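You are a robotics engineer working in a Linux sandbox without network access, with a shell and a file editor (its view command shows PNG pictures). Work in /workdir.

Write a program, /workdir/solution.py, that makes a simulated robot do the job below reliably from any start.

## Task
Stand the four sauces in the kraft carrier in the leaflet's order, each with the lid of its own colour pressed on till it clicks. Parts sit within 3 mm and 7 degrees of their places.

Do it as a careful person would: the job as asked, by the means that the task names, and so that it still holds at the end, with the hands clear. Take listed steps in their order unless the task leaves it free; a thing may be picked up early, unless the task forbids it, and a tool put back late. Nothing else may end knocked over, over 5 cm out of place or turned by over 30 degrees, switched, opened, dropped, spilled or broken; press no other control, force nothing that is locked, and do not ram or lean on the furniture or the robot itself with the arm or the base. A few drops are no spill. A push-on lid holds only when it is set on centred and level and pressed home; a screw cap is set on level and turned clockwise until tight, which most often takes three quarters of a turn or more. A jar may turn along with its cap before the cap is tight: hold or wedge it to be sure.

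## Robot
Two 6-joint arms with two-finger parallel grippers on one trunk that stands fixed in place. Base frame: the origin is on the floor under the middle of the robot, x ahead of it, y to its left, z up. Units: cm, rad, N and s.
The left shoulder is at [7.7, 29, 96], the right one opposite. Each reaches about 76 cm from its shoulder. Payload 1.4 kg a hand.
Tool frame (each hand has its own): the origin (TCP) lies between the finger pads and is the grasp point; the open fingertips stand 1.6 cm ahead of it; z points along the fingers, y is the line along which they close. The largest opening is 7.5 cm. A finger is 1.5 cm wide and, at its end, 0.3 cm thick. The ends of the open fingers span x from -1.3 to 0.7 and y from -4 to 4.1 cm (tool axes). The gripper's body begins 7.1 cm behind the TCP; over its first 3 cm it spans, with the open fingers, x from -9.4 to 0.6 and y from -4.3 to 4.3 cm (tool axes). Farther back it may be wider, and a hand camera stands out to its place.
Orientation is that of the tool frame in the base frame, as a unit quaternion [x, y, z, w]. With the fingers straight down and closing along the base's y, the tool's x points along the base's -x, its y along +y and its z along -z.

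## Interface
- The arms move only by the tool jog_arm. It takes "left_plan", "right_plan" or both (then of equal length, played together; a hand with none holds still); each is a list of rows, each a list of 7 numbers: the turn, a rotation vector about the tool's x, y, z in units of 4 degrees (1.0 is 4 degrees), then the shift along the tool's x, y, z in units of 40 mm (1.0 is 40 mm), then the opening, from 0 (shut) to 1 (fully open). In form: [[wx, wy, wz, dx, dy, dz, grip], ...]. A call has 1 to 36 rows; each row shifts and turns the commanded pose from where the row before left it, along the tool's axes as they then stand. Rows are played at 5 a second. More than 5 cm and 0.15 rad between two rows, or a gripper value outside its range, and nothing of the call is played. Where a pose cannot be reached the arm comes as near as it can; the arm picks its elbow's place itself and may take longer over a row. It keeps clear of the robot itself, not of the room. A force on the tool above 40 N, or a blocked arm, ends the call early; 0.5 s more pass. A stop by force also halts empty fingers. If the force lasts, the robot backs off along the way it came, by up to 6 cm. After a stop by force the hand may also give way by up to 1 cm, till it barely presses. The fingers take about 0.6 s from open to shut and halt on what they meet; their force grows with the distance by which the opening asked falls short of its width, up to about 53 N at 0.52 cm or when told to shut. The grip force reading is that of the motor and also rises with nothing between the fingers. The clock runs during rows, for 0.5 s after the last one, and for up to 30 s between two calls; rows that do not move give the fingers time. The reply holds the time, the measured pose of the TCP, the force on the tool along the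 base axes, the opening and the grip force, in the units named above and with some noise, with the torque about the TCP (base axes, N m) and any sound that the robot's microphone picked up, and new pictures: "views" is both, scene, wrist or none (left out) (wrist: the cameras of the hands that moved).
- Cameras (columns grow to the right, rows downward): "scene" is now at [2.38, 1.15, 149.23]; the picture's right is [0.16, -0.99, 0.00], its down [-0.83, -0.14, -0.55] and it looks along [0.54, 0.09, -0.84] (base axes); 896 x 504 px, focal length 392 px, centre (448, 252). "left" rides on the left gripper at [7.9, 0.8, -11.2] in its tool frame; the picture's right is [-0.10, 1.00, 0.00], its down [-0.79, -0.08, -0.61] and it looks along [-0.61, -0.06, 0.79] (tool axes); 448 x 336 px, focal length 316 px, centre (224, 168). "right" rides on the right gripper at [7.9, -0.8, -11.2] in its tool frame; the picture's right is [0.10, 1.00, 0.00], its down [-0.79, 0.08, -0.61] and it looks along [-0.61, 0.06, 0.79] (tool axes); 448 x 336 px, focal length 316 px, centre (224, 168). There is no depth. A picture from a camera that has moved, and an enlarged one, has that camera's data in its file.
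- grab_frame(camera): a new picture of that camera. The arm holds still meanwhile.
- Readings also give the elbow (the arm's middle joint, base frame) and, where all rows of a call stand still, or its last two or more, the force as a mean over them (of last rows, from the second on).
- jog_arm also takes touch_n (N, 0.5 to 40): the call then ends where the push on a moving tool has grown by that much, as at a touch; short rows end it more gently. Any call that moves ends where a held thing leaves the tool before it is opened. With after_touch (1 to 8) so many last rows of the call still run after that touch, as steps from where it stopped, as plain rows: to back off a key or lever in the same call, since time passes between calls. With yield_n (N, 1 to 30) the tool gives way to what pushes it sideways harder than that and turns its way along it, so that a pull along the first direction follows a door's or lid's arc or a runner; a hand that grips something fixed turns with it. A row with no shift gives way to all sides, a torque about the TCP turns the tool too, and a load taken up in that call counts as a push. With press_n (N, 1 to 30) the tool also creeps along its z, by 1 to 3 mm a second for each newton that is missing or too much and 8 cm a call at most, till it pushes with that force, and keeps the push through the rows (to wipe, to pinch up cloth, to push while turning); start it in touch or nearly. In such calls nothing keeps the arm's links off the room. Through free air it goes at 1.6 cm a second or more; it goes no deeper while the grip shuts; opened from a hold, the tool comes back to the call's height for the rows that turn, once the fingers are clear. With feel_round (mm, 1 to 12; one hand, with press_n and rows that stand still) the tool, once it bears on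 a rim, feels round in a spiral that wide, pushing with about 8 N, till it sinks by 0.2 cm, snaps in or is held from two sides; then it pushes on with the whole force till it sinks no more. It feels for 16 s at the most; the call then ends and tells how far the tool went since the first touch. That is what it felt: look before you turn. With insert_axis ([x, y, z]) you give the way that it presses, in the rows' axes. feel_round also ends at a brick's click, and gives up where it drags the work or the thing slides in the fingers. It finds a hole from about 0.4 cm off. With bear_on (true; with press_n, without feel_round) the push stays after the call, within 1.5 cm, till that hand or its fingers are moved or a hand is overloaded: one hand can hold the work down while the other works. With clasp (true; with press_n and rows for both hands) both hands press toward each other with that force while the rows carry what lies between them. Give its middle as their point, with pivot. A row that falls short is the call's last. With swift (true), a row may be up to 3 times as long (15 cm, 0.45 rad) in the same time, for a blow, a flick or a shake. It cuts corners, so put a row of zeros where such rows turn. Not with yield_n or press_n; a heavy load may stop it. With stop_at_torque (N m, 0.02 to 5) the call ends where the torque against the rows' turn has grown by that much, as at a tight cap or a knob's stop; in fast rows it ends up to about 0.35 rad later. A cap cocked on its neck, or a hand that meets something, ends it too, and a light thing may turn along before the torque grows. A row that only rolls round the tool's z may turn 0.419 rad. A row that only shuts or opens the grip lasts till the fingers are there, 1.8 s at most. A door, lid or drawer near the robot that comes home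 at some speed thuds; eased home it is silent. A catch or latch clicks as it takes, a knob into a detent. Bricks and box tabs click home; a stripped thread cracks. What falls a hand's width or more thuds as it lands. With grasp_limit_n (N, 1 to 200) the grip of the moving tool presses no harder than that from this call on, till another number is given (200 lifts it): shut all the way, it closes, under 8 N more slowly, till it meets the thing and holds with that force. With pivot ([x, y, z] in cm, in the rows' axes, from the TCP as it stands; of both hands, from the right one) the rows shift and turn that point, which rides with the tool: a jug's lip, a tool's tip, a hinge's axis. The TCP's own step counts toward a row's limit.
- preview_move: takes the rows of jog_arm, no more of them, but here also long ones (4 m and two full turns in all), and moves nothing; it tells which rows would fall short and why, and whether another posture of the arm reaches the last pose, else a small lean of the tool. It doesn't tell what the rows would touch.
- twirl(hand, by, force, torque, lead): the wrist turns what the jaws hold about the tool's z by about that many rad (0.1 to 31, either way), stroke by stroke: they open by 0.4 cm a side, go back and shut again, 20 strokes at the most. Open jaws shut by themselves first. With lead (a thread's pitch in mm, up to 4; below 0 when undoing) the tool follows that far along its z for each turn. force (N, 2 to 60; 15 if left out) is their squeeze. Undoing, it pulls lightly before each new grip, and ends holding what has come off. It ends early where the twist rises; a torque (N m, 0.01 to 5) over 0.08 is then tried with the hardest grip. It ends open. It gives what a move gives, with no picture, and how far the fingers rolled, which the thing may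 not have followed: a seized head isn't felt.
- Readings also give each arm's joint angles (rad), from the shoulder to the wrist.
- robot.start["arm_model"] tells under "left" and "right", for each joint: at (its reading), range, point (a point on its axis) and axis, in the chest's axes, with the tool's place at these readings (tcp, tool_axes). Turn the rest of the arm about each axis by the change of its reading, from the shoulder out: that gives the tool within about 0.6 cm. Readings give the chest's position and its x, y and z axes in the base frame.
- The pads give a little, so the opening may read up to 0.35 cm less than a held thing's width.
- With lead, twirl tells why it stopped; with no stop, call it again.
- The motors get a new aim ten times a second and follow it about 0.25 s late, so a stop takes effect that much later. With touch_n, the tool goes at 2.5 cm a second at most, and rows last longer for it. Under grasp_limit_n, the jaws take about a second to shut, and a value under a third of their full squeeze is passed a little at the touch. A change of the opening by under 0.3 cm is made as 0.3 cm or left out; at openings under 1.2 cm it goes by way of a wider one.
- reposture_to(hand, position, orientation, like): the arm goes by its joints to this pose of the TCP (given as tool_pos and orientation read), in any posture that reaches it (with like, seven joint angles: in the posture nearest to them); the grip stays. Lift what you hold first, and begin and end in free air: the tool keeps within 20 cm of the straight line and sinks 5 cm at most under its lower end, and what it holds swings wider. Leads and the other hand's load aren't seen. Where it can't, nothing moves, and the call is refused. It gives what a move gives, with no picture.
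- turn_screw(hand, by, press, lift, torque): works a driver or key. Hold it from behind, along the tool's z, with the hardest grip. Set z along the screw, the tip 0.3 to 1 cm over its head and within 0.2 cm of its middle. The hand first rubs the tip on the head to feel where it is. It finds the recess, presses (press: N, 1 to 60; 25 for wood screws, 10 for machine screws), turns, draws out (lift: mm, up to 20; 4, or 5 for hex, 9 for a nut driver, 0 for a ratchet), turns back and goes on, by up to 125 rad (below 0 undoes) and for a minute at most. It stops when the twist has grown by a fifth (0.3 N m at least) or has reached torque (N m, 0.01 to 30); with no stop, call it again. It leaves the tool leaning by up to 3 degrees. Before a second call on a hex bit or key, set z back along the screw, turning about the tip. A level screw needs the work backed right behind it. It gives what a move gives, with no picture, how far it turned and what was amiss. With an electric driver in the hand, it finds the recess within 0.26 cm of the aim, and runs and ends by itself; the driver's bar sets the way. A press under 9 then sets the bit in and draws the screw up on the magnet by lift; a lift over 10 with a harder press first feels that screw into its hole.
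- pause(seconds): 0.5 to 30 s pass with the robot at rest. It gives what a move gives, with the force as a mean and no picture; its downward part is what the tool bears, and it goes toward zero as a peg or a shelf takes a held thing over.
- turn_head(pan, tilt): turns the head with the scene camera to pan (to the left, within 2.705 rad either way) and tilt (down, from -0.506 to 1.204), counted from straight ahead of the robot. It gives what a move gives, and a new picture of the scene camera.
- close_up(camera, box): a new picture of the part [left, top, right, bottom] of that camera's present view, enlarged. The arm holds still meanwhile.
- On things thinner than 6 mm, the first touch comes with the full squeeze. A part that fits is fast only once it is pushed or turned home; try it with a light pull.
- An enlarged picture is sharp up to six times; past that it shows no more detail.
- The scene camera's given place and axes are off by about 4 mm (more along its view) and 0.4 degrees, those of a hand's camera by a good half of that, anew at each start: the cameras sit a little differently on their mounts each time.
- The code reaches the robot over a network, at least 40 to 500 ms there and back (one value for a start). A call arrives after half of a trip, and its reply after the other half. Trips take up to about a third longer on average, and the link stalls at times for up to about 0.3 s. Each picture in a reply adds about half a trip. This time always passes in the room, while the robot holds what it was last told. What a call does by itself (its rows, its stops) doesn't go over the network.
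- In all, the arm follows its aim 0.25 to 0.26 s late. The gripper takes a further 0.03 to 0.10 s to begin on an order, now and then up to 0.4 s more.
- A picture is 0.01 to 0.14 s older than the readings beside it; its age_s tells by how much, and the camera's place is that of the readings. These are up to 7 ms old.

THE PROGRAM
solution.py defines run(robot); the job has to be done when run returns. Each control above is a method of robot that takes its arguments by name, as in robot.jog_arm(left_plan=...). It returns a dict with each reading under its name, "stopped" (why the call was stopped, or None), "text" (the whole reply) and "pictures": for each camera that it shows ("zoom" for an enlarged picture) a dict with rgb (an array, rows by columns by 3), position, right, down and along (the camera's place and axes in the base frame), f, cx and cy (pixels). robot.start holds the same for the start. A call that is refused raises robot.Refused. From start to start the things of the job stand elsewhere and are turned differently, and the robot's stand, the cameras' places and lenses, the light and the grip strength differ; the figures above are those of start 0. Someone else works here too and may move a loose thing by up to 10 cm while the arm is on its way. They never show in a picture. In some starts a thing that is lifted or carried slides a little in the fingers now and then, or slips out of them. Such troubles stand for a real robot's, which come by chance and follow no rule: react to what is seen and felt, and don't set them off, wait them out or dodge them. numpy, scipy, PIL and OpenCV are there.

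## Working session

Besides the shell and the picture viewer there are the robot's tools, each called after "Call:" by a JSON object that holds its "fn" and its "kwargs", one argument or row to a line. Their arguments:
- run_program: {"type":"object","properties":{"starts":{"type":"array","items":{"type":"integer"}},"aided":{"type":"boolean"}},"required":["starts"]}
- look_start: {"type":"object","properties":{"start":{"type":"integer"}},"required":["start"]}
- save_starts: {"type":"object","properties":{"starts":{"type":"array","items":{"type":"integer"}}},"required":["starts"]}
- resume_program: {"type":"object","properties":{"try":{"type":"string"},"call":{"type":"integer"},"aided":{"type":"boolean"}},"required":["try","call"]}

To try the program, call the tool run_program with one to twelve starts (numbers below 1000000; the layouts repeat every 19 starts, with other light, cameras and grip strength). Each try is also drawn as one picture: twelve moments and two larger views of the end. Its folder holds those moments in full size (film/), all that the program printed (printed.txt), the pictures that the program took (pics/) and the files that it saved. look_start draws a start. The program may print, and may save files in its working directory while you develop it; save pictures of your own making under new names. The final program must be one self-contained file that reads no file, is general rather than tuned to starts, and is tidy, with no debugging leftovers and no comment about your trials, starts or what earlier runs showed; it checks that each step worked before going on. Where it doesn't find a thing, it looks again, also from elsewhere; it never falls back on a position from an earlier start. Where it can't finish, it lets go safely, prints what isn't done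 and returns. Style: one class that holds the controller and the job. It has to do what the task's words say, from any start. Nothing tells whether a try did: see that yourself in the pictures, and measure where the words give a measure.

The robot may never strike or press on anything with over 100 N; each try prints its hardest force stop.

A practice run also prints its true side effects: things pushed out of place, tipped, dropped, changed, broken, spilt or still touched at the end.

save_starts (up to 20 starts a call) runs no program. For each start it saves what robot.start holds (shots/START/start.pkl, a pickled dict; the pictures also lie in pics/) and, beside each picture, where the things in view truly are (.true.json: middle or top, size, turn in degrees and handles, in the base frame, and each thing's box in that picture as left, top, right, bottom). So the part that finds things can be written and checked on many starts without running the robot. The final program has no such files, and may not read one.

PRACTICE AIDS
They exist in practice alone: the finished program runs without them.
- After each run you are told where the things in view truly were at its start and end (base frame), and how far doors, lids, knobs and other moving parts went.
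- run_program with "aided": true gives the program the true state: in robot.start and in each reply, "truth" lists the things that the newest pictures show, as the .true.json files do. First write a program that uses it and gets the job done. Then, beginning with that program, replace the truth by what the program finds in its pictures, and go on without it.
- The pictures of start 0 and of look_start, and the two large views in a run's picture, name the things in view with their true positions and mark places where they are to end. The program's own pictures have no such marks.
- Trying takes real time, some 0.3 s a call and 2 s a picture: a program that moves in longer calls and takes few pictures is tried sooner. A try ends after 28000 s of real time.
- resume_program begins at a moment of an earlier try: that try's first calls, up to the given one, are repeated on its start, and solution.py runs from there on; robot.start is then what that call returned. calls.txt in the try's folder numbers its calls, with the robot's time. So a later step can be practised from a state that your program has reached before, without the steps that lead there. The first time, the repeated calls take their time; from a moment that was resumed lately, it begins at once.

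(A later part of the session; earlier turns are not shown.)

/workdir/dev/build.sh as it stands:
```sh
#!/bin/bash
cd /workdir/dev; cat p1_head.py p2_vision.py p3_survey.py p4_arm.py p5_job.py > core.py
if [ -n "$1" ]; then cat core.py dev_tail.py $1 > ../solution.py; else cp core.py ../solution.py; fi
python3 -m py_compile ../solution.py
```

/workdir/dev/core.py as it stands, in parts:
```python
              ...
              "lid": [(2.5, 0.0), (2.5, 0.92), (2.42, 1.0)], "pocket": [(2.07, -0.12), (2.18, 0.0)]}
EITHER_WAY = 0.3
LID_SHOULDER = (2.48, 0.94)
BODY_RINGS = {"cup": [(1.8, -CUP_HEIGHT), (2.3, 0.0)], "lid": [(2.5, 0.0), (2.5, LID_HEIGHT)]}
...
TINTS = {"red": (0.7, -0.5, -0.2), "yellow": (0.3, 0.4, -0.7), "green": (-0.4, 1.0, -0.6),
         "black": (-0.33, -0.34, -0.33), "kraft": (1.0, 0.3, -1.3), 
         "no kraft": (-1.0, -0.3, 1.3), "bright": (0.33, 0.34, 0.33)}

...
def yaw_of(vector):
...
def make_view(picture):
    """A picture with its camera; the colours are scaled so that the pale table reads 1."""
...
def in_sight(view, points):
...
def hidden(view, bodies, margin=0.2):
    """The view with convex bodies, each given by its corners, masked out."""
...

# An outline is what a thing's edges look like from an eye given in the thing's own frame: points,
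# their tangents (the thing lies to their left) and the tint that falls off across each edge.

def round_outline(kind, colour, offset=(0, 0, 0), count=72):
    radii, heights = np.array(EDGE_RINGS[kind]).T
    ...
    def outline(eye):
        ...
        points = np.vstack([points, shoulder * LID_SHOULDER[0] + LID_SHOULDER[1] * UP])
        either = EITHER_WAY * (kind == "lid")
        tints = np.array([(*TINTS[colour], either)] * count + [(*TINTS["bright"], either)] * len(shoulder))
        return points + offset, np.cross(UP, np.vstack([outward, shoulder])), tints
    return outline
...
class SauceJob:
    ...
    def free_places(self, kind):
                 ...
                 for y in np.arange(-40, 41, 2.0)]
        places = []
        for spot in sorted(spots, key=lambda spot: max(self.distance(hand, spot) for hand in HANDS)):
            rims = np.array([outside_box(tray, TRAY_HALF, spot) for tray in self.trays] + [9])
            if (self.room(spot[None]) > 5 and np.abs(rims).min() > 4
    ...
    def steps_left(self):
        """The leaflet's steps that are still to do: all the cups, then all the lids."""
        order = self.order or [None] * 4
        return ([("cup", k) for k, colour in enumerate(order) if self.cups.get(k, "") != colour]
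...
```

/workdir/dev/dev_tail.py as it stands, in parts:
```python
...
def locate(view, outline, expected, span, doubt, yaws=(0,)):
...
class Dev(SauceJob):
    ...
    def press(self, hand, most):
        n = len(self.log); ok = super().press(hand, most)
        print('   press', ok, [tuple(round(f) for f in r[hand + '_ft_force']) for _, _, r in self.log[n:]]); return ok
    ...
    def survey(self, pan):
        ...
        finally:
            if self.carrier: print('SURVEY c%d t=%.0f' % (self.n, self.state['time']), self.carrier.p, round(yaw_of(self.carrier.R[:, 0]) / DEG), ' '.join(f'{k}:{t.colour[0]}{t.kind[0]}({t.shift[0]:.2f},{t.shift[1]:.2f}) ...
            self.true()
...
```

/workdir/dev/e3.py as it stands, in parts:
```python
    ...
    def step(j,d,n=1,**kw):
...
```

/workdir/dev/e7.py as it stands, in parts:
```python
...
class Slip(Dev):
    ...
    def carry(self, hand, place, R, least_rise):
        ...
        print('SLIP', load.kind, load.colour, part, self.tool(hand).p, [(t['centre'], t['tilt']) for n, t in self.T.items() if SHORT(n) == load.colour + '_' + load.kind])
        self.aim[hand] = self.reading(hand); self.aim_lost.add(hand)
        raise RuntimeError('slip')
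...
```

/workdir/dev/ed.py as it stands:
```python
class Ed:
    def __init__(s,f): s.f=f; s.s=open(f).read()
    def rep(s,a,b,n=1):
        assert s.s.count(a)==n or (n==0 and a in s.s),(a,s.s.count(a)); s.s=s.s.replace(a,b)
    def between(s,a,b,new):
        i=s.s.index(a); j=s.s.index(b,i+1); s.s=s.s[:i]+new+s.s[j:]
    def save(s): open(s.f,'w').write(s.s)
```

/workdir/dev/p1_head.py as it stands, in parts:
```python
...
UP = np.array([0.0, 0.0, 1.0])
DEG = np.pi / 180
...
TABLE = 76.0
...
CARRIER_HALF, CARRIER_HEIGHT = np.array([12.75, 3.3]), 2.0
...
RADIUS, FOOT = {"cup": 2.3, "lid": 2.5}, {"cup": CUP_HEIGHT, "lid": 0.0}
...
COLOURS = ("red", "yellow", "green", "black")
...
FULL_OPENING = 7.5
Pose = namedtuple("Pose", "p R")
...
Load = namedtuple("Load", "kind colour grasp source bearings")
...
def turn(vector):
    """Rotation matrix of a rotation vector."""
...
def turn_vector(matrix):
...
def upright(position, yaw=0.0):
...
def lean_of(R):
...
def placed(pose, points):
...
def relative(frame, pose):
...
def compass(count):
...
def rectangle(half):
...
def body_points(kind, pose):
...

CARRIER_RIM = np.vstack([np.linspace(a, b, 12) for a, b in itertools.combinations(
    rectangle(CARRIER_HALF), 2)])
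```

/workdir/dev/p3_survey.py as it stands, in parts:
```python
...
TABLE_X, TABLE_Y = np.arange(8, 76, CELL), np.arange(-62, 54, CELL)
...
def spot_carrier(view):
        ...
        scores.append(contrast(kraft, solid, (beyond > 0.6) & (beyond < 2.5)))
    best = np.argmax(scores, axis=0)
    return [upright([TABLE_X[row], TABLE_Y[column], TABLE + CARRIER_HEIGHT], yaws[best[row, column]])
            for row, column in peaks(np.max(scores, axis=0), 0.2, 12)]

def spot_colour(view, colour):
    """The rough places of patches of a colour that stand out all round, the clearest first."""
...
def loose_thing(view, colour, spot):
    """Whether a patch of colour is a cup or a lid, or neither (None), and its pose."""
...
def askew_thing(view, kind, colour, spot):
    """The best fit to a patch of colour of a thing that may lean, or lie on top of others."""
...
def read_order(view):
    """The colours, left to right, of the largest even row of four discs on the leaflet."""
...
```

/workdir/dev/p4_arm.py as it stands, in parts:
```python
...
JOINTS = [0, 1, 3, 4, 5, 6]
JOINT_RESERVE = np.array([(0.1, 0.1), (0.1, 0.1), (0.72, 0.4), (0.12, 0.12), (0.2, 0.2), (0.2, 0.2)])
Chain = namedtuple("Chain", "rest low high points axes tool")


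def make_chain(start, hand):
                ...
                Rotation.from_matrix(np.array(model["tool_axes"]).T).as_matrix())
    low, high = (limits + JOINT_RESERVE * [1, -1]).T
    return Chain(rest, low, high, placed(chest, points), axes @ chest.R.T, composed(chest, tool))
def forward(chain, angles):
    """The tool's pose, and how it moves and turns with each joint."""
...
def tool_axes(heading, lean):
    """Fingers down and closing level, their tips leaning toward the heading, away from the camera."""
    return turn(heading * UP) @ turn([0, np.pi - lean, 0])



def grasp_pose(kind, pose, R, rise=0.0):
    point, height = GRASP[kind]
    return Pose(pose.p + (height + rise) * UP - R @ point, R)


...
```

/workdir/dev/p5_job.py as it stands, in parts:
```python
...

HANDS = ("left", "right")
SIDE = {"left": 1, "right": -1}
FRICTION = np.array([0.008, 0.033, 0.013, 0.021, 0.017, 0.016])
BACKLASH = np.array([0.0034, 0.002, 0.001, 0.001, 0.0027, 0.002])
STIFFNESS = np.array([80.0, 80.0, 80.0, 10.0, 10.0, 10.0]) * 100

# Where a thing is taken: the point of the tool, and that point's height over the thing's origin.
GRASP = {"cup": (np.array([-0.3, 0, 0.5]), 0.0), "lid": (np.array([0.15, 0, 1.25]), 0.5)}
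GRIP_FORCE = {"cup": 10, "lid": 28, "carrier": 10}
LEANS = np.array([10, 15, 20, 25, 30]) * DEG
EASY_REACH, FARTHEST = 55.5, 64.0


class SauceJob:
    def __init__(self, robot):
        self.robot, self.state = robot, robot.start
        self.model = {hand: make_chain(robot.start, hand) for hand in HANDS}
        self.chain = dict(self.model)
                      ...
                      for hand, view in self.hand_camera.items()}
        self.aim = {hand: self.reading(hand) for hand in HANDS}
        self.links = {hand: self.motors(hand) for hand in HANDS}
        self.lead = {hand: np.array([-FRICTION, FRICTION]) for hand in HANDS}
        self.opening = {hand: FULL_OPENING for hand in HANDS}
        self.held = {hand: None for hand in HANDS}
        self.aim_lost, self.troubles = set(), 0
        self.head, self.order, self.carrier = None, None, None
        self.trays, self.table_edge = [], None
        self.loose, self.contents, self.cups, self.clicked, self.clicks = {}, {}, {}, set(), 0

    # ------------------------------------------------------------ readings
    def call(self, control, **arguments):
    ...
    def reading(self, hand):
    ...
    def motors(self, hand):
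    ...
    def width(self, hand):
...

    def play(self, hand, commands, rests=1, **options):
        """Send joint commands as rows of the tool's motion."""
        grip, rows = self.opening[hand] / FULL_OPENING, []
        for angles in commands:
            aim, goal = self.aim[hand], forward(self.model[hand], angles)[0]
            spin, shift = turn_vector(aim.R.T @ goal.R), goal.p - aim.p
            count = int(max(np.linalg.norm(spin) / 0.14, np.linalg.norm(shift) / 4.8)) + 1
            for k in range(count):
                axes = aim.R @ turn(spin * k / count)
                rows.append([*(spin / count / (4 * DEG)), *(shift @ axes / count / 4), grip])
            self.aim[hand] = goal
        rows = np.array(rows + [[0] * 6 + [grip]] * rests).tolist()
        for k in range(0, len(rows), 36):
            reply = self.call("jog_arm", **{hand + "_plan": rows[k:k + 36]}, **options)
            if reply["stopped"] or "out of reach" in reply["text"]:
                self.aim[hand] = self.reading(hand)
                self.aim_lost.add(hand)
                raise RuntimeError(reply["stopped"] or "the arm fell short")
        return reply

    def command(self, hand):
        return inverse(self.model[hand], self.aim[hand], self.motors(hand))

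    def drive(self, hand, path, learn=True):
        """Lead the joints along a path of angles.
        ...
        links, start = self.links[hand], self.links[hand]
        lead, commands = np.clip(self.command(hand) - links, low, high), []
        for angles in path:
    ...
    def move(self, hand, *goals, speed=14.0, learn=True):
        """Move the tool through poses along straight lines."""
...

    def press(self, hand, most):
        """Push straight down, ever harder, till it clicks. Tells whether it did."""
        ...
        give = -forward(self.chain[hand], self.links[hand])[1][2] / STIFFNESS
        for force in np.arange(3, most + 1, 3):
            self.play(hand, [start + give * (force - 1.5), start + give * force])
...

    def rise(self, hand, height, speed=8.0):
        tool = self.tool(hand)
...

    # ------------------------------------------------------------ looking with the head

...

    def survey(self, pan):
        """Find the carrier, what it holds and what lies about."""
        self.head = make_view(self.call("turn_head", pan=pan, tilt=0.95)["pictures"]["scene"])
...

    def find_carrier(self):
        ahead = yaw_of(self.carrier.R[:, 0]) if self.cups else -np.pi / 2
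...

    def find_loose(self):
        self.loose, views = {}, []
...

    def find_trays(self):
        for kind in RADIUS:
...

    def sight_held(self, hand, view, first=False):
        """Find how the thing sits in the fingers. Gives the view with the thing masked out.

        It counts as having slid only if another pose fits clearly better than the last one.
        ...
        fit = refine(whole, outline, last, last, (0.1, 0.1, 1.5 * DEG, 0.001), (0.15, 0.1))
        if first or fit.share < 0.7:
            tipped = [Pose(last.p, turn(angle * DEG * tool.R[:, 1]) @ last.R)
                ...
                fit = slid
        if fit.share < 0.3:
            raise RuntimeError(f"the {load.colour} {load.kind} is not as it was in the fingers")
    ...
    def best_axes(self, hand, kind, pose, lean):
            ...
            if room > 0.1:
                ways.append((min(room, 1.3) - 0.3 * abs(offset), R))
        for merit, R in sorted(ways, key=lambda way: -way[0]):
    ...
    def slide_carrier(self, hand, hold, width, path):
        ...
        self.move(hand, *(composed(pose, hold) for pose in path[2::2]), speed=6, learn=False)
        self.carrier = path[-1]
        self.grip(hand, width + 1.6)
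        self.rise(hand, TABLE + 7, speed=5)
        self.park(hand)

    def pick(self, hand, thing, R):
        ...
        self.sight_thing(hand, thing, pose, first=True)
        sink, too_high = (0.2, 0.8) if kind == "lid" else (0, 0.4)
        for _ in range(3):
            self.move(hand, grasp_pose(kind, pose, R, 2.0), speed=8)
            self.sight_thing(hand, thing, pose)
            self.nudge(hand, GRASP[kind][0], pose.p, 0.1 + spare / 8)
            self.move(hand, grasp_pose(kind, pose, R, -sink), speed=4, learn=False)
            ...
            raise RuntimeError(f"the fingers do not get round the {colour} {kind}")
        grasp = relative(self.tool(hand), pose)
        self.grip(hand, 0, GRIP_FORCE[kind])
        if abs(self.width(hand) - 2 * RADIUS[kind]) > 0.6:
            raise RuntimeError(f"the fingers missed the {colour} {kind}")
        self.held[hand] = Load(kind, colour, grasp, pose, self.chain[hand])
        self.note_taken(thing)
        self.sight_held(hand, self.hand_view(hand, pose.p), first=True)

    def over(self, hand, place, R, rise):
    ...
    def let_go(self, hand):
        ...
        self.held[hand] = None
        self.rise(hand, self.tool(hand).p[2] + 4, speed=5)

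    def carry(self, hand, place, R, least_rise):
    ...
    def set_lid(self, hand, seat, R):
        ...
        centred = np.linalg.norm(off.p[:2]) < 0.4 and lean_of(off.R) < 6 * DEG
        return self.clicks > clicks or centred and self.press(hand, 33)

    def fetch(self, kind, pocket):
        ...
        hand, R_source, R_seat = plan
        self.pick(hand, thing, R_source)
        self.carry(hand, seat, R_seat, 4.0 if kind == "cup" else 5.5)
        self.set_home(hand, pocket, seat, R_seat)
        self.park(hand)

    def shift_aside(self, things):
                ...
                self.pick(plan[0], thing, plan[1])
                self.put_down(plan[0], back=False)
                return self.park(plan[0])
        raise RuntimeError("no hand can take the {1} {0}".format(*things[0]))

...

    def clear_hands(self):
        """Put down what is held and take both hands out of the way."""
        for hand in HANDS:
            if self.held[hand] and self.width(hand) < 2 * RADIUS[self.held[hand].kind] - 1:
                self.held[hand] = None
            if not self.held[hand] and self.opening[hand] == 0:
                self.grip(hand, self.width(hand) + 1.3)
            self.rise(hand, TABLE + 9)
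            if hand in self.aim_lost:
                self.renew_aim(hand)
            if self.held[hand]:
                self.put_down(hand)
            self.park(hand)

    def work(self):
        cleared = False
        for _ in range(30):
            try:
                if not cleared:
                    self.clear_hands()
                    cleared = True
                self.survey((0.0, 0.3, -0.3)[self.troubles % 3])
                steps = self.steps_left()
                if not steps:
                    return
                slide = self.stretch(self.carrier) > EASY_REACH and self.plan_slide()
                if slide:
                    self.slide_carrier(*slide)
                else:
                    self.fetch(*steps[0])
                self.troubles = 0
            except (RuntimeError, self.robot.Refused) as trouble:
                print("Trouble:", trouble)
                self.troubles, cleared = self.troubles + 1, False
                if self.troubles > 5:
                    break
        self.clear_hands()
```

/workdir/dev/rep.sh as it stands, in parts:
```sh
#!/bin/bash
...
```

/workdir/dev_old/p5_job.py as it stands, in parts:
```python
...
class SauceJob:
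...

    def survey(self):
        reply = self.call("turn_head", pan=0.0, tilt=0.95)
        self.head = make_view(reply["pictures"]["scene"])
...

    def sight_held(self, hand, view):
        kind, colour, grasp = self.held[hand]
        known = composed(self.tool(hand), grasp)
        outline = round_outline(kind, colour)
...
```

```bash
cd /workdir/dev && cp p5_job.py p5_job_v016.py && cat > /tmp/edit1.py <<'EOF'
from ed import Ed
e = Ed('p5_job.py')

# constants
e.between('HANDS = ("left", "right")', 'class SauceJob:', '''HANDS = ("left", "right")
SIDE = {"left": 1, "right": -1}
GRIP_FORCE = {"cup": 10, "lid": 28, "carrier": 10}
HARDEST_PRESS = 33
CLEAR_HEIGHT = TABLE + 9
EASY_REACH, FARTHEST = 55.5, 64.0
HEAD_POSES = ((0.0, 0.95), (0.3, 0.95), (-0.3, 0.95), (0.0, 0.75), (0.5, 1.1), (-0.5, 1.1))
MOST_STEPS = 40


''')
e.rep('''class SauceJob:
    def __init__(self, robot):''', '''class SauceJob:
    """The controller of both arms and the job that they do."""

    def __init__(self, robot):''')
e.rep('''        self.aim = {hand: self.reading(hand) for hand in HANDS}
        self.links = {hand: self.motors(hand) for hand in HANDS}
''', '''        self.links = {hand: self.motors(hand) for hand in HANDS}
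        self.command = dict(self.links)
''')
e.rep('''        self.aim_lost, self.troubles = set(), 0
        self.head, self.order, self.carrier = None, None, None
        self.trays, self.table_edge = [], None
        self.loose, self.contents, self.cups, self.clicked, self.clicks = {}, {}, {}, set(), 0
''', '''        self.stopped, self.clicks, self.troubles = set(), 0, 0
        self.head, self.close_ups = None, []
        self.order, self.carrier, self.trays, self.table_edge = None, None, [], None
        self.loose, self.askew, self.contents, self.cups, self.clicked = {}, [], {}, {}, set()
''')
e.between('    def play(self', '    def drive(self', '''    def play(self, hand, commands, rests=1, **options):
        """Send joint commands as rows of the tool's motion."""
        grip, rows = self.opening[hand] / FULL_OPENING, []
        aims = [forward(self.model[hand], angles)[0] for angles in (self.command[hand], *commands)]
        for aim, goal in zip(aims, aims[1:]):
            spin, shift = turn_vector(aim.R.T @ goal.R), goal.p - aim.p
            count = int(max(np.linalg.norm(spin) / 0.14, np.linalg.norm(shift) / 4.8)) + 1
            for k in range(count):
                axes = aim.R @ turn(spin * k / count)
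                rows.append([*(spin / count / (4 * DEG)), *(shift @ axes / count / 4), grip])
        rows = np.array(rows + [[0] * 6 + [grip]] * rests).tolist()
        for k in range(0, len(rows), 36):
            reply = self.call("jog_arm", **{hand + "_plan": rows[k:k + 36]}, **options)
            if reply["stopped"] or "out of reach" in reply["text"]:
                self.command[hand] = self.motors(hand)
                self.stopped.add(hand)
                raise RuntimeError(reply["stopped"] or "the arm fell short")
        if commands:
            self.command[hand] = commands[-1]

''')
e.rep('self.command(hand)', 'self.command[hand]', 0)
e.rep('''    def press(self, hand, most):''', '''    def press(self, hand):''')
e.rep('np.arange(3, most + 1, 3)', 'np.arange(3, HARDEST_PRESS + 1, 3)')
e.rep('self.press(hand, 33)', 'self.press(hand)')
e.between('    def rise(self', '    # ------------------------------------------------------------ looking with the head', '''    def rise(self, hand, height=CLEAR_HEIGHT, speed=8.0):
        tool = self.tool(hand)
        if tool.p[2] < height - 0.5:
            self.move(hand, Pose(np.r_[tool.p[:2], height], tool.R), speed=speed, learn=False)

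    def renew_command(self, hand):
        """After a stop the commanded pose is not known exactly: command the pose that is read."""
        here, angles = self.reading(hand), self.motors(hand)
        self.call("reposture_to", hand=hand, position=here.p.tolist(),
                  orientation=Rotation.from_matrix(here.R).as_quat().tolist(),
                  like=list(self.state[hand + "_joint angles"]))
        self.command[hand] = angles
        self.stopped.discard(hand)

    def park(self, hand):
        """Take a hand out of the head camera's way."""
        aside = Pose(np.array([24.0, 43 * SIDE[hand], TABLE + 23]), tool_axes(0, 0))
        self.chain[hand] = self.model[hand]
        if np.linalg.norm(self.tool(hand).p - aside.p) > 3:
            self.move(hand, aside, speed=18)

''')
e.between('    def survey(self', '    def find_carrier(self', '''    def view_round(self, spot):
        """An enlarged view with a margin round a spot on the table."""
        for view in self.close_ups:
            if in_sight(view, spot + 4.5 * compass(8)).all():
                return view
        self.close_ups.append(self.head_view(spot, [14, 14, 1]))
        return self.close_ups[-1]

    def survey(self):
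        """Find the carrier, what it holds and what lies about; after trouble, from elsewhere."""
        pan, tilt = HEAD_POSES[self.troubles]
        self.head = make_view(self.call("turn_head", pan=pan, tilt=tilt)["pictures"]["scene"])
        self.close_ups = []
        if self.order is None:
            self.order = read_order(self.head_view([81, 5, TABLE + 13], [9, 27, 13]))
        if self.order is None:
            raise RuntimeError("the leaflet cannot be read")
        self.find_carrier()
        self.loose, self.askew = {}, []
        for colour in COLOURS:
            spots = [spot for spot in spot_colour(self.head, colour) if spot[0] > 18
                     and min(self.distance(hand, spot) for hand in HANDS) < FARTHEST + 2]
            self.find_loose(colour, spots)
            if self.troubles:
                self.find_askew(colour, spots)
        if self.table_edge is None:
            self.find_trays()

''')
e.between('    def find_loose(self', '    def find_trays(self', '''    def missing(self, colour):
        """The kinds of thing of a colour that have not been found."""
        found = [*self.loose, *(there[:2] for there in self.contents.values()),
                 *(("cup", sauce) for sauce in self.cups.values())]
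        return [kind for kind in RADIUS if (kind, colour) not in found]

    def find_loose(self, colour, spots):
        """Find the cup and the lid of a colour where they stand on the table or a tray."""
        seats = [(there.kind, self.seat(there.kind, k)) for k, there in self.contents.items()]
        bodies = [body_points(*seat) for seat in seats] + [placed(self.carrier, CARRIER_BOX)]
        spots = [spot for spot in spots
                 if all(np.linalg.norm((spot - seat.p)[:2]) > 3 for _, seat in seats)]
        for spot in spots[:6]:
            if self.missing(colour):
                kind, pose = loose_thing(hidden(self.view_round(spot), bodies, 0.05), colour, spot)
                if kind in self.missing(colour):
                    self.loose[kind, colour] = pose

    def find_askew(self, colour, spots):
        """Look for a missing thing that has fallen on a rim or on other things."""
        for kind, spot in itertools.product(self.missing(colour), spots[:3]):
            fit = askew_thing(self.view_round(spot), kind, colour, spot)
            if fit.share > 0.52 and fit.seen > 0.9 and kind in self.missing(colour):
                self.loose[kind, colour] = fit.pose
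                self.askew.append((kind, colour))

''')

# held thing
e.rep('def sight_held(self, hand, view, first=False):', 'def sight_held(self, hand, view):')
e.between('        if first or fit.share < 0.7:', '        if fit.share < 0.3:', '''        if fit.share < 0.7:
            tipped = [Pose(last.p, turn(angle * DEG * tool.R[:, 1]) @ last.R)
                      for angle in (0, -12, 12, -24, 24)]
            slid = max((locate(whole, outline, pose, 0.8, (0.5, 0.5, 3 * DEG, 0.001))
                        for pose in tipped), key=lambda other: other.share)
            if slid.share > fit.share + 0.15:
                fit = slid
''')
e.rep('''                ways.append((min(room, 1.3) - 0.3 * abs(offset), R))''',
      '''                askance = abs(R[:, 1] @ pose.R[:, 2])
                ways.append((min(room, 1.3) - 0.3 * abs(offset) - 5 * askance, R))''')
e.rep('''        self.carrier = path[-1]
        self.grip(hand, width + 1.6)
        self.rise(hand, TABLE + 7, speed=5)
        self.park(hand)
''', '''        self.carrier = path[-1]
        self.let_go(hand)
''')
e.rep('''            self.nudge(hand, GRASP[kind][0], pose.p, 0.1 + spare / 8)''',
      '''            self.nudge(hand, point, placed(pose, height * UP), 0.1 + spare / 8)''')
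e.rep('''        sink, too_high = (0.2, 0.8) if kind == "lid" else (0, 0.4)
''', '''        point, height = GRASP[kind]
        sink, too_high = (0.2, 0.8) if kind == "lid" else (0, 0.4)
''')
e.rep('''        grasp = relative(self.tool(hand), pose)
''', '''        grasp = relative(self.tool(hand), upright(pose.p))
''')
e.rep('''        self.held[hand] = Load(kind, colour, grasp, pose, self.chain[hand])
        self.note_taken(thing)
        self.sight_held(hand, self.hand_view(hand, pose.p), first=True)
''', '''        centred = Pose(grasp.p * [1, 0, 1], grasp.R)
        self.held[hand] = Load(kind, colour, centred, pose, self.chain[hand])
        self.note_taken(thing)
''')
e.rep('''        self.rise(hand, self.tool(hand).p[2] + 4, speed=5)
''', '''        self.rise(hand, speed=5)
''')
e.rep('''        self.pick(hand, thing, R_source)
        self.carry(hand, seat, R_seat, 4.0 if kind == "cup" else 5.5)
        self.set_home(hand, pocket, seat, R_seat)
        self.park(hand)
''', '''        self.pick(hand, thing, R_source)
        self.sight_held(hand, self.hand_view(hand, source.p))
        self.carry(hand, seat, R_seat, 4.0 if kind == "cup" else 5.5)
        return self.set_home(hand, pocket, seat, R_seat)
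''')
e.rep('''                self.put_down(plan[0], back=False)
                return self.park(plan[0])
''', '''                return self.put_down(plan[0], back=False)
''')
i = e.s.index('    def clear_hands(self')
e.s = e.s[:i] + '''    def clear_hands(self):
        """Put down what is held and take both hands out of the way."""
        for hand in HANDS:
            if self.held[hand] and self.width(hand) < 2 * RADIUS[self.held[hand].kind] - 1:
                self.held[hand] = None
            if not self.held[hand] and self.opening[hand] == 0:
                self.let_go(hand)
            self.rise(hand)
            if hand in self.stopped:
                self.renew_command(hand)
            if self.held[hand]:
                self.put_down(hand)
            self.park(hand)

    def take_step(self):
        """Clear away what has fallen, or bring the carrier within reach, or do the next step."""
        if self.askew:
            return self.shift_aside(self.askew)
        slide = self.stretch(self.carrier) > EASY_REACH and self.plan_slide()
        return self.slide_carrier(*slide) if slide else self.fetch(*self.steps_left()[0])

    def work(self):
        """Look before each step, so that the last one is checked and moved things are found."""
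        for count in itertools.count():
            try:
                self.clear_hands()
                if self.troubles >= len(HEAD_POSES) or count > MOST_STEPS:
                    break
                self.survey()
                if not self.steps_left():
                    break
                self.take_step()
                self.troubles = 0
            except (RuntimeError, ValueError, self.robot.Refused) as trouble:
                print("Trouble:", trouble)
                self.troubles += 1
                if self.troubles > len(HEAD_POSES) + 2:
                    break
        left = [f"the {kind} in pocket {pocket + 1}" for kind, pocket in self.steps_left()]
        print("Not done: " + ", ".join(left) if left else "All four sauces stand closed in order.")


def run(robot):
    SauceJob(robot).work()
'''
e.save()

e = Ed('p4_arm.py')
e.rep('''JOINT_RESERVE = np.array([(0.1, 0.1), (0.1, 0.1), (0.72, 0.4), (0.12, 0.12), (0.2, 0.2), (0.2, 0.2)])
Chain = namedtuple("Chain", "rest low high points axes tool")
''', '''JOINT_RESERVE = np.array([(0.1, 0.1, 0.72, 0.12, 0.2, 0.2), (-0.1, -0.1, -0.4, -0.12, -0.2, -0.2)])
FRICTION = np.array([0.008, 0.033, 0.013, 0.021, 0.017, 0.016])
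BACKLASH = np.array([0.0034, 0.002, 0.001, 0.001, 0.0027, 0.002])
STIFFNESS = np.array([8000.0, 8000.0, 8000.0, 1000.0, 1000.0, 1000.0])

# Where a thing is taken: the point of the tool, and that point's height over the thing's origin.
GRASP = {"cup": (np.array([-0.3, 0, 0.5]), 0.0), "lid": (np.array([0.15, 0, 1.25]), 0.5)}
LEANS = np.array([10, 15, 20, 25, 30]) * DEG

Chain = namedtuple("Chain", "rest low high points axes tool")
''')
e.rep('low, high = (limits + JOINT_RESERVE * [1, -1]).T', 'low, high = limits.T + JOINT_RESERVE')
e.rep('''    """Fingers down and closing level, their tips leaning toward the heading, away from the camera."""
    return turn(heading * UP) @ turn([0, np.pi - lean, 0])


''', '''    """Fingers down and closing level; their tips lean toward the heading, away from the camera."""
    return turn(heading * UP) @ turn([0, np.pi - lean, 0])

''')
e.rep('Pose(pose.p + (height + rise) * UP - R @ point, R)', 'Pose(placed(pose, height * UP) + rise * UP - R @ point, R)')
e.save()

e = Ed('p1_head.py')
i = e.s.index('CARRIER_RIM = np.vstack')
e.s = e.s[:i] + '''CARRIER_BOX = np.vstack([rectangle(CARRIER_HALF), rectangle(CARRIER_HALF) - CARRIER_HEIGHT * UP])
CARRIER_RIM = np.vstack([np.linspace(a, b, 12)
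                         for a, b in itertools.combinations(rectangle(CARRIER_HALF), 2)])
'''
e.save()

e = Ed('dev_tail.py')
e.rep('''    def sight_held(self, hand, view, first=False):
        a = self.held[hand].grasp; v = super().sight_held(hand, view, first); b = self.held[hand].grasp
        if not first and np''', '''    def sight_held(self, hand, view):
        a = self.held[hand].grasp; v = super().sight_held(hand, view); b = self.held[hand].grasp
        if sys._getframe(1).f_code.co_name != 'fetch' and np''')
e.rep('def press(self, hand, most):', 'def press(self, hand):')
e.rep('super().press(hand, most)', 'super().press(hand)')
e.rep('''    def survey(self, pan):
        try: super().survey(pan)''', '''    def survey(self):
        try: super().survey()''')
e.rep("sorted(c[0] + k[0] for k, c in self.loose))", "sorted(c[0] + k[0] for k, c in self.loose), *[('ASKEW', t, self.loose[t].p, round(lean_of(self.loose[t].R) / DEG)) for t in self.askew])")
e.save()
e = Ed('e7.py')
e.rep("self.aim[hand] = self.reading(hand); self.aim_lost.add(hand)", "self.command[hand] = self.motors(hand); self.stopped.add(hand)")
e.save()
EOF
python3 /tmp/edit1.py && ./build.sh e7.py && awk 'length>100{print FILENAME": "FNR": "length}' p[1-5]_{head,vision,survey,arm,job}.py 2>/dev/null; for f in p1_head p2_vision p3_survey p4_arm p5_job; do awk -v f=$f 'length>100{print f": "FNR": "length}' $f.py; done; cat t13.py; ls /workdir/runs | tail -30
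```

```text
p2_vision: 79: 107
p3_survey: 41: 101
p4_arm: 5: 101
p4_arm: 50: 102
p5_job: 357: 103
p5_job: 416: 101
p5_job: 610: 101
# seated things in head views versus truth
from cases import *
import sys
ims=[];S={}
for run in sys.argv[1:]:
  for k,c in enumerate(log(run)['cases']):
    if c['who']!='find_carrier' or c['fit'][1]<0.5: continue
    c,v,o,p=case(run,k); e=Pose(*c['expected']); f=refine(v,o,Pose(*c['fit'][0]),e,c['doubt']); S.setdefault('carrier',[]).append(f.share)
    ray=f.pose.p-v.origin; err=ray*(78-f.pose.p[2])/ray[2]; v=v._replace(origin=v.origin+err); C=upright(f.pose.p+err,yaw_of(f.pose.R[:,0]))
    T=p['T']; tc=T['kraft cup carrier']; off=np.array(tc['centre'])-C.p
    for j in range(4):
        s=seat_of(C,'cup',j).p+off; tr=None
        for n,t in sorted(T.items(),key=lambda x:x[1]['centre'][2]):
            if 'sauce' in n and np.hypot(*(np.array(t['centre'])-s)[:2])<1 and t['centre'][2]<80: tr=('lid' if 'lid' in n else 'cup',n.split()[0]); tt=t
        got=seated_thing(v,C,j)
        for kind in RADIUS:
            st=seat_of(C,kind,j); col=colour_of(v,kind,st)
            if not col: continue
            ff=refine(v,round_outline(kind,col),st,st,(0.3,0.05,DEG,0.001)); S.setdefault(f'{tr and tr[0]} as {kind}',[]).append(ff.share*(np.linalg.norm(ff.pose.p-st.p)<0.3))
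            if tr and tr[0]==kind and ff.share<0.55: ims.append(show(v,round_outline(kind,col),ff.pose,'%.2f'%ff.share,3,200))
        if got and tr: S.setdefault('shift err',[]).append(np.linalg.norm((np.array(tt['centre'])-off-seat_of(C,'cup',j,got.shift).p)[:2]))
        if (got and got[:2])!=tr: print(run,k,j,'true',tr,'got',got and got[:2])
for k,L in sorted(S.items()): print(k,len(L),np.percentile(L,[0,5,50,95,100]))
if ims: sheet(ims[:8],4)
012_start5
012_start8
012_start9
013_start10
013_start11
013_start12
013_start5
013_start6
014_start14
014_start15
014_start16
014_start17
014_start18
014_start6
015_start19
015_start20
015_start21
015_start22
015_start23
015_start24
015_start25
015_start26
015_start27
015_start33
016_start19
016_start20
016_start21
016_start26
016_start27
016_start33Traceback (most recent call last):
  File "/tmp/edit1.py", line 1, in <module>
    from ed import Ed
ModuleNotFoundError: No module named 'ed'
```

```bash
cd /workdir/dev && ls -la /tmp/edit1.py && cmp p5_job.py p5_job_v016.py && PYTHONPATH=/workdir/dev python3 /tmp/edit1.py && ./build.sh e7.py && for f in p1_head p2_vision p3_survey p4_arm p5_job; do awk -v f=$f 'length>100{print f": "FNR": "$0}' $f.py; done
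```

```text
-rw-r--r-- 1 agent agent 14316 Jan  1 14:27 /tmp/edit1.py
p2_vision: 79:         tints = np.array([(*TINTS[colour], either)] * count + [(*TINTS["bright"], either)] * len(shoulder))
p3_survey: 41:     return [upright([TABLE_X[row], TABLE_Y[column], TABLE + CARRIER_HEIGHT], yaws[best[row, column]])
p5_job: 373:         angles = np.r_[yaw_of(goals[0].p - chain.points[0]) * chain.axes[0, 2], 0.6, 1.4, 0.9, 1.57, 0]
p5_job: 433:         for spot in sorted(spots, key=lambda spot: max(self.distance(hand, spot) for hand in HANDS)):
p5_job: 625:                    if self.contents.get(k, ())[:2] != ("lid", colour) or colour not in self.clicked])
```

```bash
cd /workdir/dev && cat > /tmp/edit2.py <<'EOF'
from ed import Ed
e = Ed('p2_vision.py')
e.rep('''        either = EITHER_WAY * (kind == "lid")
        tints = np.array([(*TINTS[colour], either)] * count + [(*TINTS["bright"], either)] * len(shoulder))
''', '''        tints = np.array([TINTS[colour]] * count + [TINTS["bright"]] * len(shoulder))
        tints = np.c_[tints, np.full(len(tints), 0.3 if kind == "lid" else 0.0)]
''')
e.rep('''# An outline is what a thing's edges look like from an eye given in the thing's own frame: points,
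# their tangents (the thing lies to their left) and the tint that falls off across each edge.
''', '''# An outline is what a thing's edges look like from an eye given in the thing's own frame: points,
# their tangents (the thing lies to their left) and the tint that falls off across each edge,
# followed by how much a change of any other tint counts there.
''')
e.save()
e = Ed('p1_head.py')
e.rep('EITHER_WAY = 0.3\n', '')
e.rep('''"kraft": (1.0, 0.3, -1.3), 
         "no kraft": (-1.0, -0.3, 1.3), "bright": (0.33, 0.34, 0.33)}''', '''"bright": (0.33, 0.34, 0.33),
         "kraft": (1.0, 0.3, -1.3), "no kraft": (-1.0, -0.3, 1.3)}''')
e.save()
e = Ed('p3_survey.py')
e.rep('''    best = np.argmax(scores, axis=0)
    return [upright([TABLE_X[row], TABLE_Y[column], TABLE + CARRIER_HEIGHT], yaws[best[row, column]])
''', '''    best = yaws[np.argmax(scores, axis=0)]
    return [upright([TABLE_X[row], TABLE_Y[column], TABLE + CARRIER_HEIGHT], best[row, column])
''')
e.save()
e = Ed('p5_job.py')
e.rep('''        angles = np.r_[yaw_of(goals[0].p - chain.points[0]) * chain.axes[0, 2], 0.6, 1.4, 0.9, 1.57, 0]
''', '''        swing = yaw_of(goals[0].p - chain.points[0]) * chain.axes[0, 2]
        angles = np.array([swing, 0.6, 1.4, 0.9, 1.57, 0])
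''')
e.rep('''        places = []
        for spot in sorted(spots, key=lambda spot: max(self.distance(hand, spot) for hand in HANDS)):
''', '''        spots.sort(key=lambda spot: max(self.distance(hand, spot) for hand in HANDS))
        places = []
        for spot in spots:
''')
e.between('''        order = self.order or [None] * 4''', '    def clear_hands', '''        wanted = list(enumerate(self.order or [""] * 4))
        closed = {k: there.colour for k, there in self.contents.items()
                  if there.kind == "lid" and there.colour in self.clicked}
        return ([("cup", k) for k, colour in wanted if self.cups.get(k) != colour]
                + [("lid", k) for k, colour in wanted if closed.get(k) != colour])

''')
e.save()
EOF
PYTHONPATH=/workdir/dev python3 /tmp/edit2.py && ./build.sh e7.py && awk 'length>100{print FNR": "$0}' core.py; cat cases.py; timeout 550 python3 t13.py $(cd ../runs; ls -d 015_*) 2>&1 | tail -20
```

```text
from core import *
import pickle, glob
np.set_printoptions(precision=2, suppress=True, linewidth=170)
_L={}
def log(run):
    if run not in _L: _L[run]=pickle.load(open(f'/workdir/runs/{run}/log.pkl','rb'))
    return _L[run]
def picture(run,k):
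    p=dict(log(run)['pics'][k]); p['rgb']=cv2.imdecode(p['rgb'],1); return p
def case(run,k):
    c=log(run)['cases'][k]; p=picture(run,c['pic']); v=make_view(p)
    free=np.unpackbits(c['free'])[:v.free.size].reshape(v.free.shape)
    v=v._replace(origin=c['origin'],axes=c['axes'],free=free)
    o=round_outline(*c['spec'][1:]) if c['spec'][0]=='round' else carrier_outline({k:Seated(*(tuple(t)+((0,0),))[:3]) for k,t in c['spec'][1].items()})
    return c,v,o,p
def draw(v,o,pose,text='',scale=1,rgb=None,dots=True):
    im=np.clip((v.rgb[...,:3]*190 if rgb is None else rgb),0,255).astype(np.uint8)
    im=cv2.resize(im,None,fx=scale,fy=scale,interpolation=cv2.INTER_CUBIC)
    P=traced(v,o,pose)[0]
    if dots:
      for u in project(v,P[in_sight(v,P)]): cv2.circle(im,tuple(np.round((u+.5)*scale-.5).astype(int).tolist()),1,(0,255,255),-1)
    cv2.putText(im,text,(4,16),0,0.55,(255,0,255),2); return im
def sheet(ims,n=4,name='a',size=None):
    if size: ims=[cv2.resize(i,size,interpolation=cv2.INTER_AREA) for i in ims]
    h=max(i.shape[0] for i in ims);w=max(i.shape[1] for i in ims)
    W=np.zeros((h*((len(ims)+n-1)//n),w*min(n,len(ims)),3),np.uint8)
    for k,i in enumerate(ims): W[k//n*h:k//n*h+i.shape[0],k%n*w:k%n*w+i.shape[1]]=i
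    cv2.imwrite(f'/workdir/pics/{name}.png',W[...,::-1])
def show(v,o,pose,text='',scale=3,half=230,reach=0.15):
    im=draw(v,o,pose,'',scale,dots=False); P,N,t=traced(v,o,pose); per=v.f/np.linalg.norm(pose.p-v.origin); px=project(v,P)
    off,sh=find_edges(v,px,N,t,max(reach*per,1.5)); g=max(0.025,0.5/per)
    for u,n,f,s,ok in zip(px,N,off,sh,in_sight(v,P)):
        if not ok: continue
        c=(0,255,255) if s and abs(f)/per<2*g else (255,0,255) if s else (255,255,255)
        a=tuple(np.round((u+.5)*scale-.5).astype(int).tolist()); b=tuple(np.round((u+f*n*s+.5)*scale-.5).astype(int).tolist())
        cv2.circle(im,a,2,c,-1); cv2.line(im,a,b,c,1)
    im[cv2.resize(cv2.morphologyEx(v.free,cv2.MORPH_GRADIENT,np.ones((2,2))),im.shape[1::-1])>0]=(60,60,255)
    u=(project(v,pose.p)*scale).astype(int)
    if half: im=np.pad(im,((half,half),(half,half),(0,0)))[u[1]:u[1]+2*half,u[0]:u[0]+2*half].copy()
    cv2.putText(im,text,(4,16),0,0.55,(255,0,255),2); return im
None as lid 1 [0.15 0.15 0.15 0.15 0.15]
carrier 103 [0.62 0.66 0.77 0.85 0.9 ]
cup as cup 163 [0.64 0.78 0.9  0.96 0.99]
cup as lid 163 [0.   0.   0.21 0.31 0.42]
lid as cup 100 [0.   0.   0.14 0.22 0.29]
lid as lid 100 [0.44 0.56 0.69 0.79 0.83]
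shift err 263 [0.01 0.02 0.06 0.12 0.2 ]
```

```bash
cd /workdir/dev && cat > /tmp/edit3.py <<'EOF'
from ed import Ed
e = Ed('p5_job.py')
e.rep('''        for colour in COLOURS:
            spots = [spot for spot in spot_colour''', '''        for colour in sorted(set(COLOURS) - self.clicked):
            spots = [spot for spot in spot_colour''')
e.save()
EOF
PYTHONPATH=/workdir/dev python3 /tmp/edit3.py && ./build.sh e7.py && ./rep.sh 016 150 | head -70
```

```text
== 016_start19  snaps 4 t=513
SLIP cup black 1.0 [38.19 -8.69 85.73] [([38.4, -9.3, 78.0], 0)]
Trouble: slip
SLIP lid red 0.0 [ 60.2  -22.75  83.05] [([59.3, -22.9, 76.9], 0)]
Trouble: slip
SLIP lid yellow 0.6 [43.94 -9.66 84.97] [([44.6, -10.5, 76.5], 0)]
Trouble: slip
Trouble: the yellow lid is not to be seen
Trouble: the yellow lid is not to be seen
SLIP lid green 0.15 [ 56.09 -26.05  83.42] [([55.7, -26.3, 76.9], 0)]
Trouble: slip
== 016_start20  snaps 0 t=335
Trouble: the carrier has been moved
SLIP cup yellow 0.0 [34.52 17.63 85.71] [([34.8, 18.0, 78.1], 0)]
Trouble: slip
SLIP lid red 0.15 [ 48.01 -23.15  83.66] [([46.9, -20.6, 77.0], 13)]
Trouble: slip
Trouble: the red lid is not to be seen
Trouble: the red lid is not to be seen
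Trouble: the red lid is not to be seen
Trouble: the red lid is not to be seen
Trouble: the red lid is not to be seen
LEFT [('lid', 0), ('lid', 1), ('lid', 2), ('lid', 3)]
red_lid TILT 13 [46.9, -20.6, 77.0]
== 016_start21  snaps 4 t=549
SLIP cup black 0.6 [30.54 13.79 85.55] [([31.2, 13.2, 77.7], 0)]
Trouble: slip
SLIP lid red 0.35 [ 48.69 -15.26  84.46] [([48.6, -15.0, 76.5], 0)]
Trouble: slip
SLIP lid yellow 0.0 [ 40.58 -30.96  83.83] [([40.5, -30.7, 76.9], 0)]
Trouble: slip
SLIP lid green 0.6 [ 40.95 -11.67  85.01] [([40.1, -12.1, 76.5], 0)]
Trouble: slip
== 016_start26  snaps 0 t=292
SLIP cup red 0.15 [45.72 16.51 84.29] [([45.6, 16.9, 78.1], 0)]
Trouble: slip
SLIP lid red 1.0 [46.75  1.39 86.04] [([45.9, 0.9, 79.6], 27)]
Trouble: slip
Trouble: the red lid is not to be seen
Trouble: the red lid is not to be seen
Trouble: the red lid is not to be seen
Trouble: the red lid is not to be seen
Trouble: the red lid is not to be seen
LEFT [('lid', 0), ('lid', 1), ('lid', 2), ('lid', 3)]
red_lid -1.60,0.49,z79.6 t27
== 016_start27  snaps 0 t=143
SLIP cup yellow 0.85 [39.21  4.07 85.36] [([40.1, 8.0, 78.0], 80)]
Trouble: slip
Trouble: the yellow cup is not to be seen
Trouble: the yellow cup is not to be seen
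Trouble: the yellow cup is not to be seen
Trouble: the yellow cup is not to be seen
Trouble: the yellow cup is not to be seen
LEFT [('cup', 1), ('cup', 2), ('cup', 3), ('lid', 0), ('lid', 1), ('lid', 2), ('lid', 3)]
yellow_cup TILT 80 [40.1, 8.0, 78.0]
== 016_start33  snaps 0 t=245
Trouble: the carrier has been moved
   SLID [0.03 0.02 0.17] [ 6.34 -0.06 -1.71]
SLIP cup green 0.85 [38.21  1.65 85.56] [([37.6, 6.4, 78.0], 80)]
Trouble: slip
Trouble: the green cup is not to be seen
Trouble: the green cup is not to be seen
Trouble: the green cup is not to be seen
Trouble: the green cup is not to be seen
Trouble: the green cup is not to be seen
LEFT [('cup', 2), ('cup', 3), ('lid', 0), ('lid', 1), ('lid', 2), ('lid', 3)]
green_cup TILT 80 [37.6, 6.4, 78.0]
```

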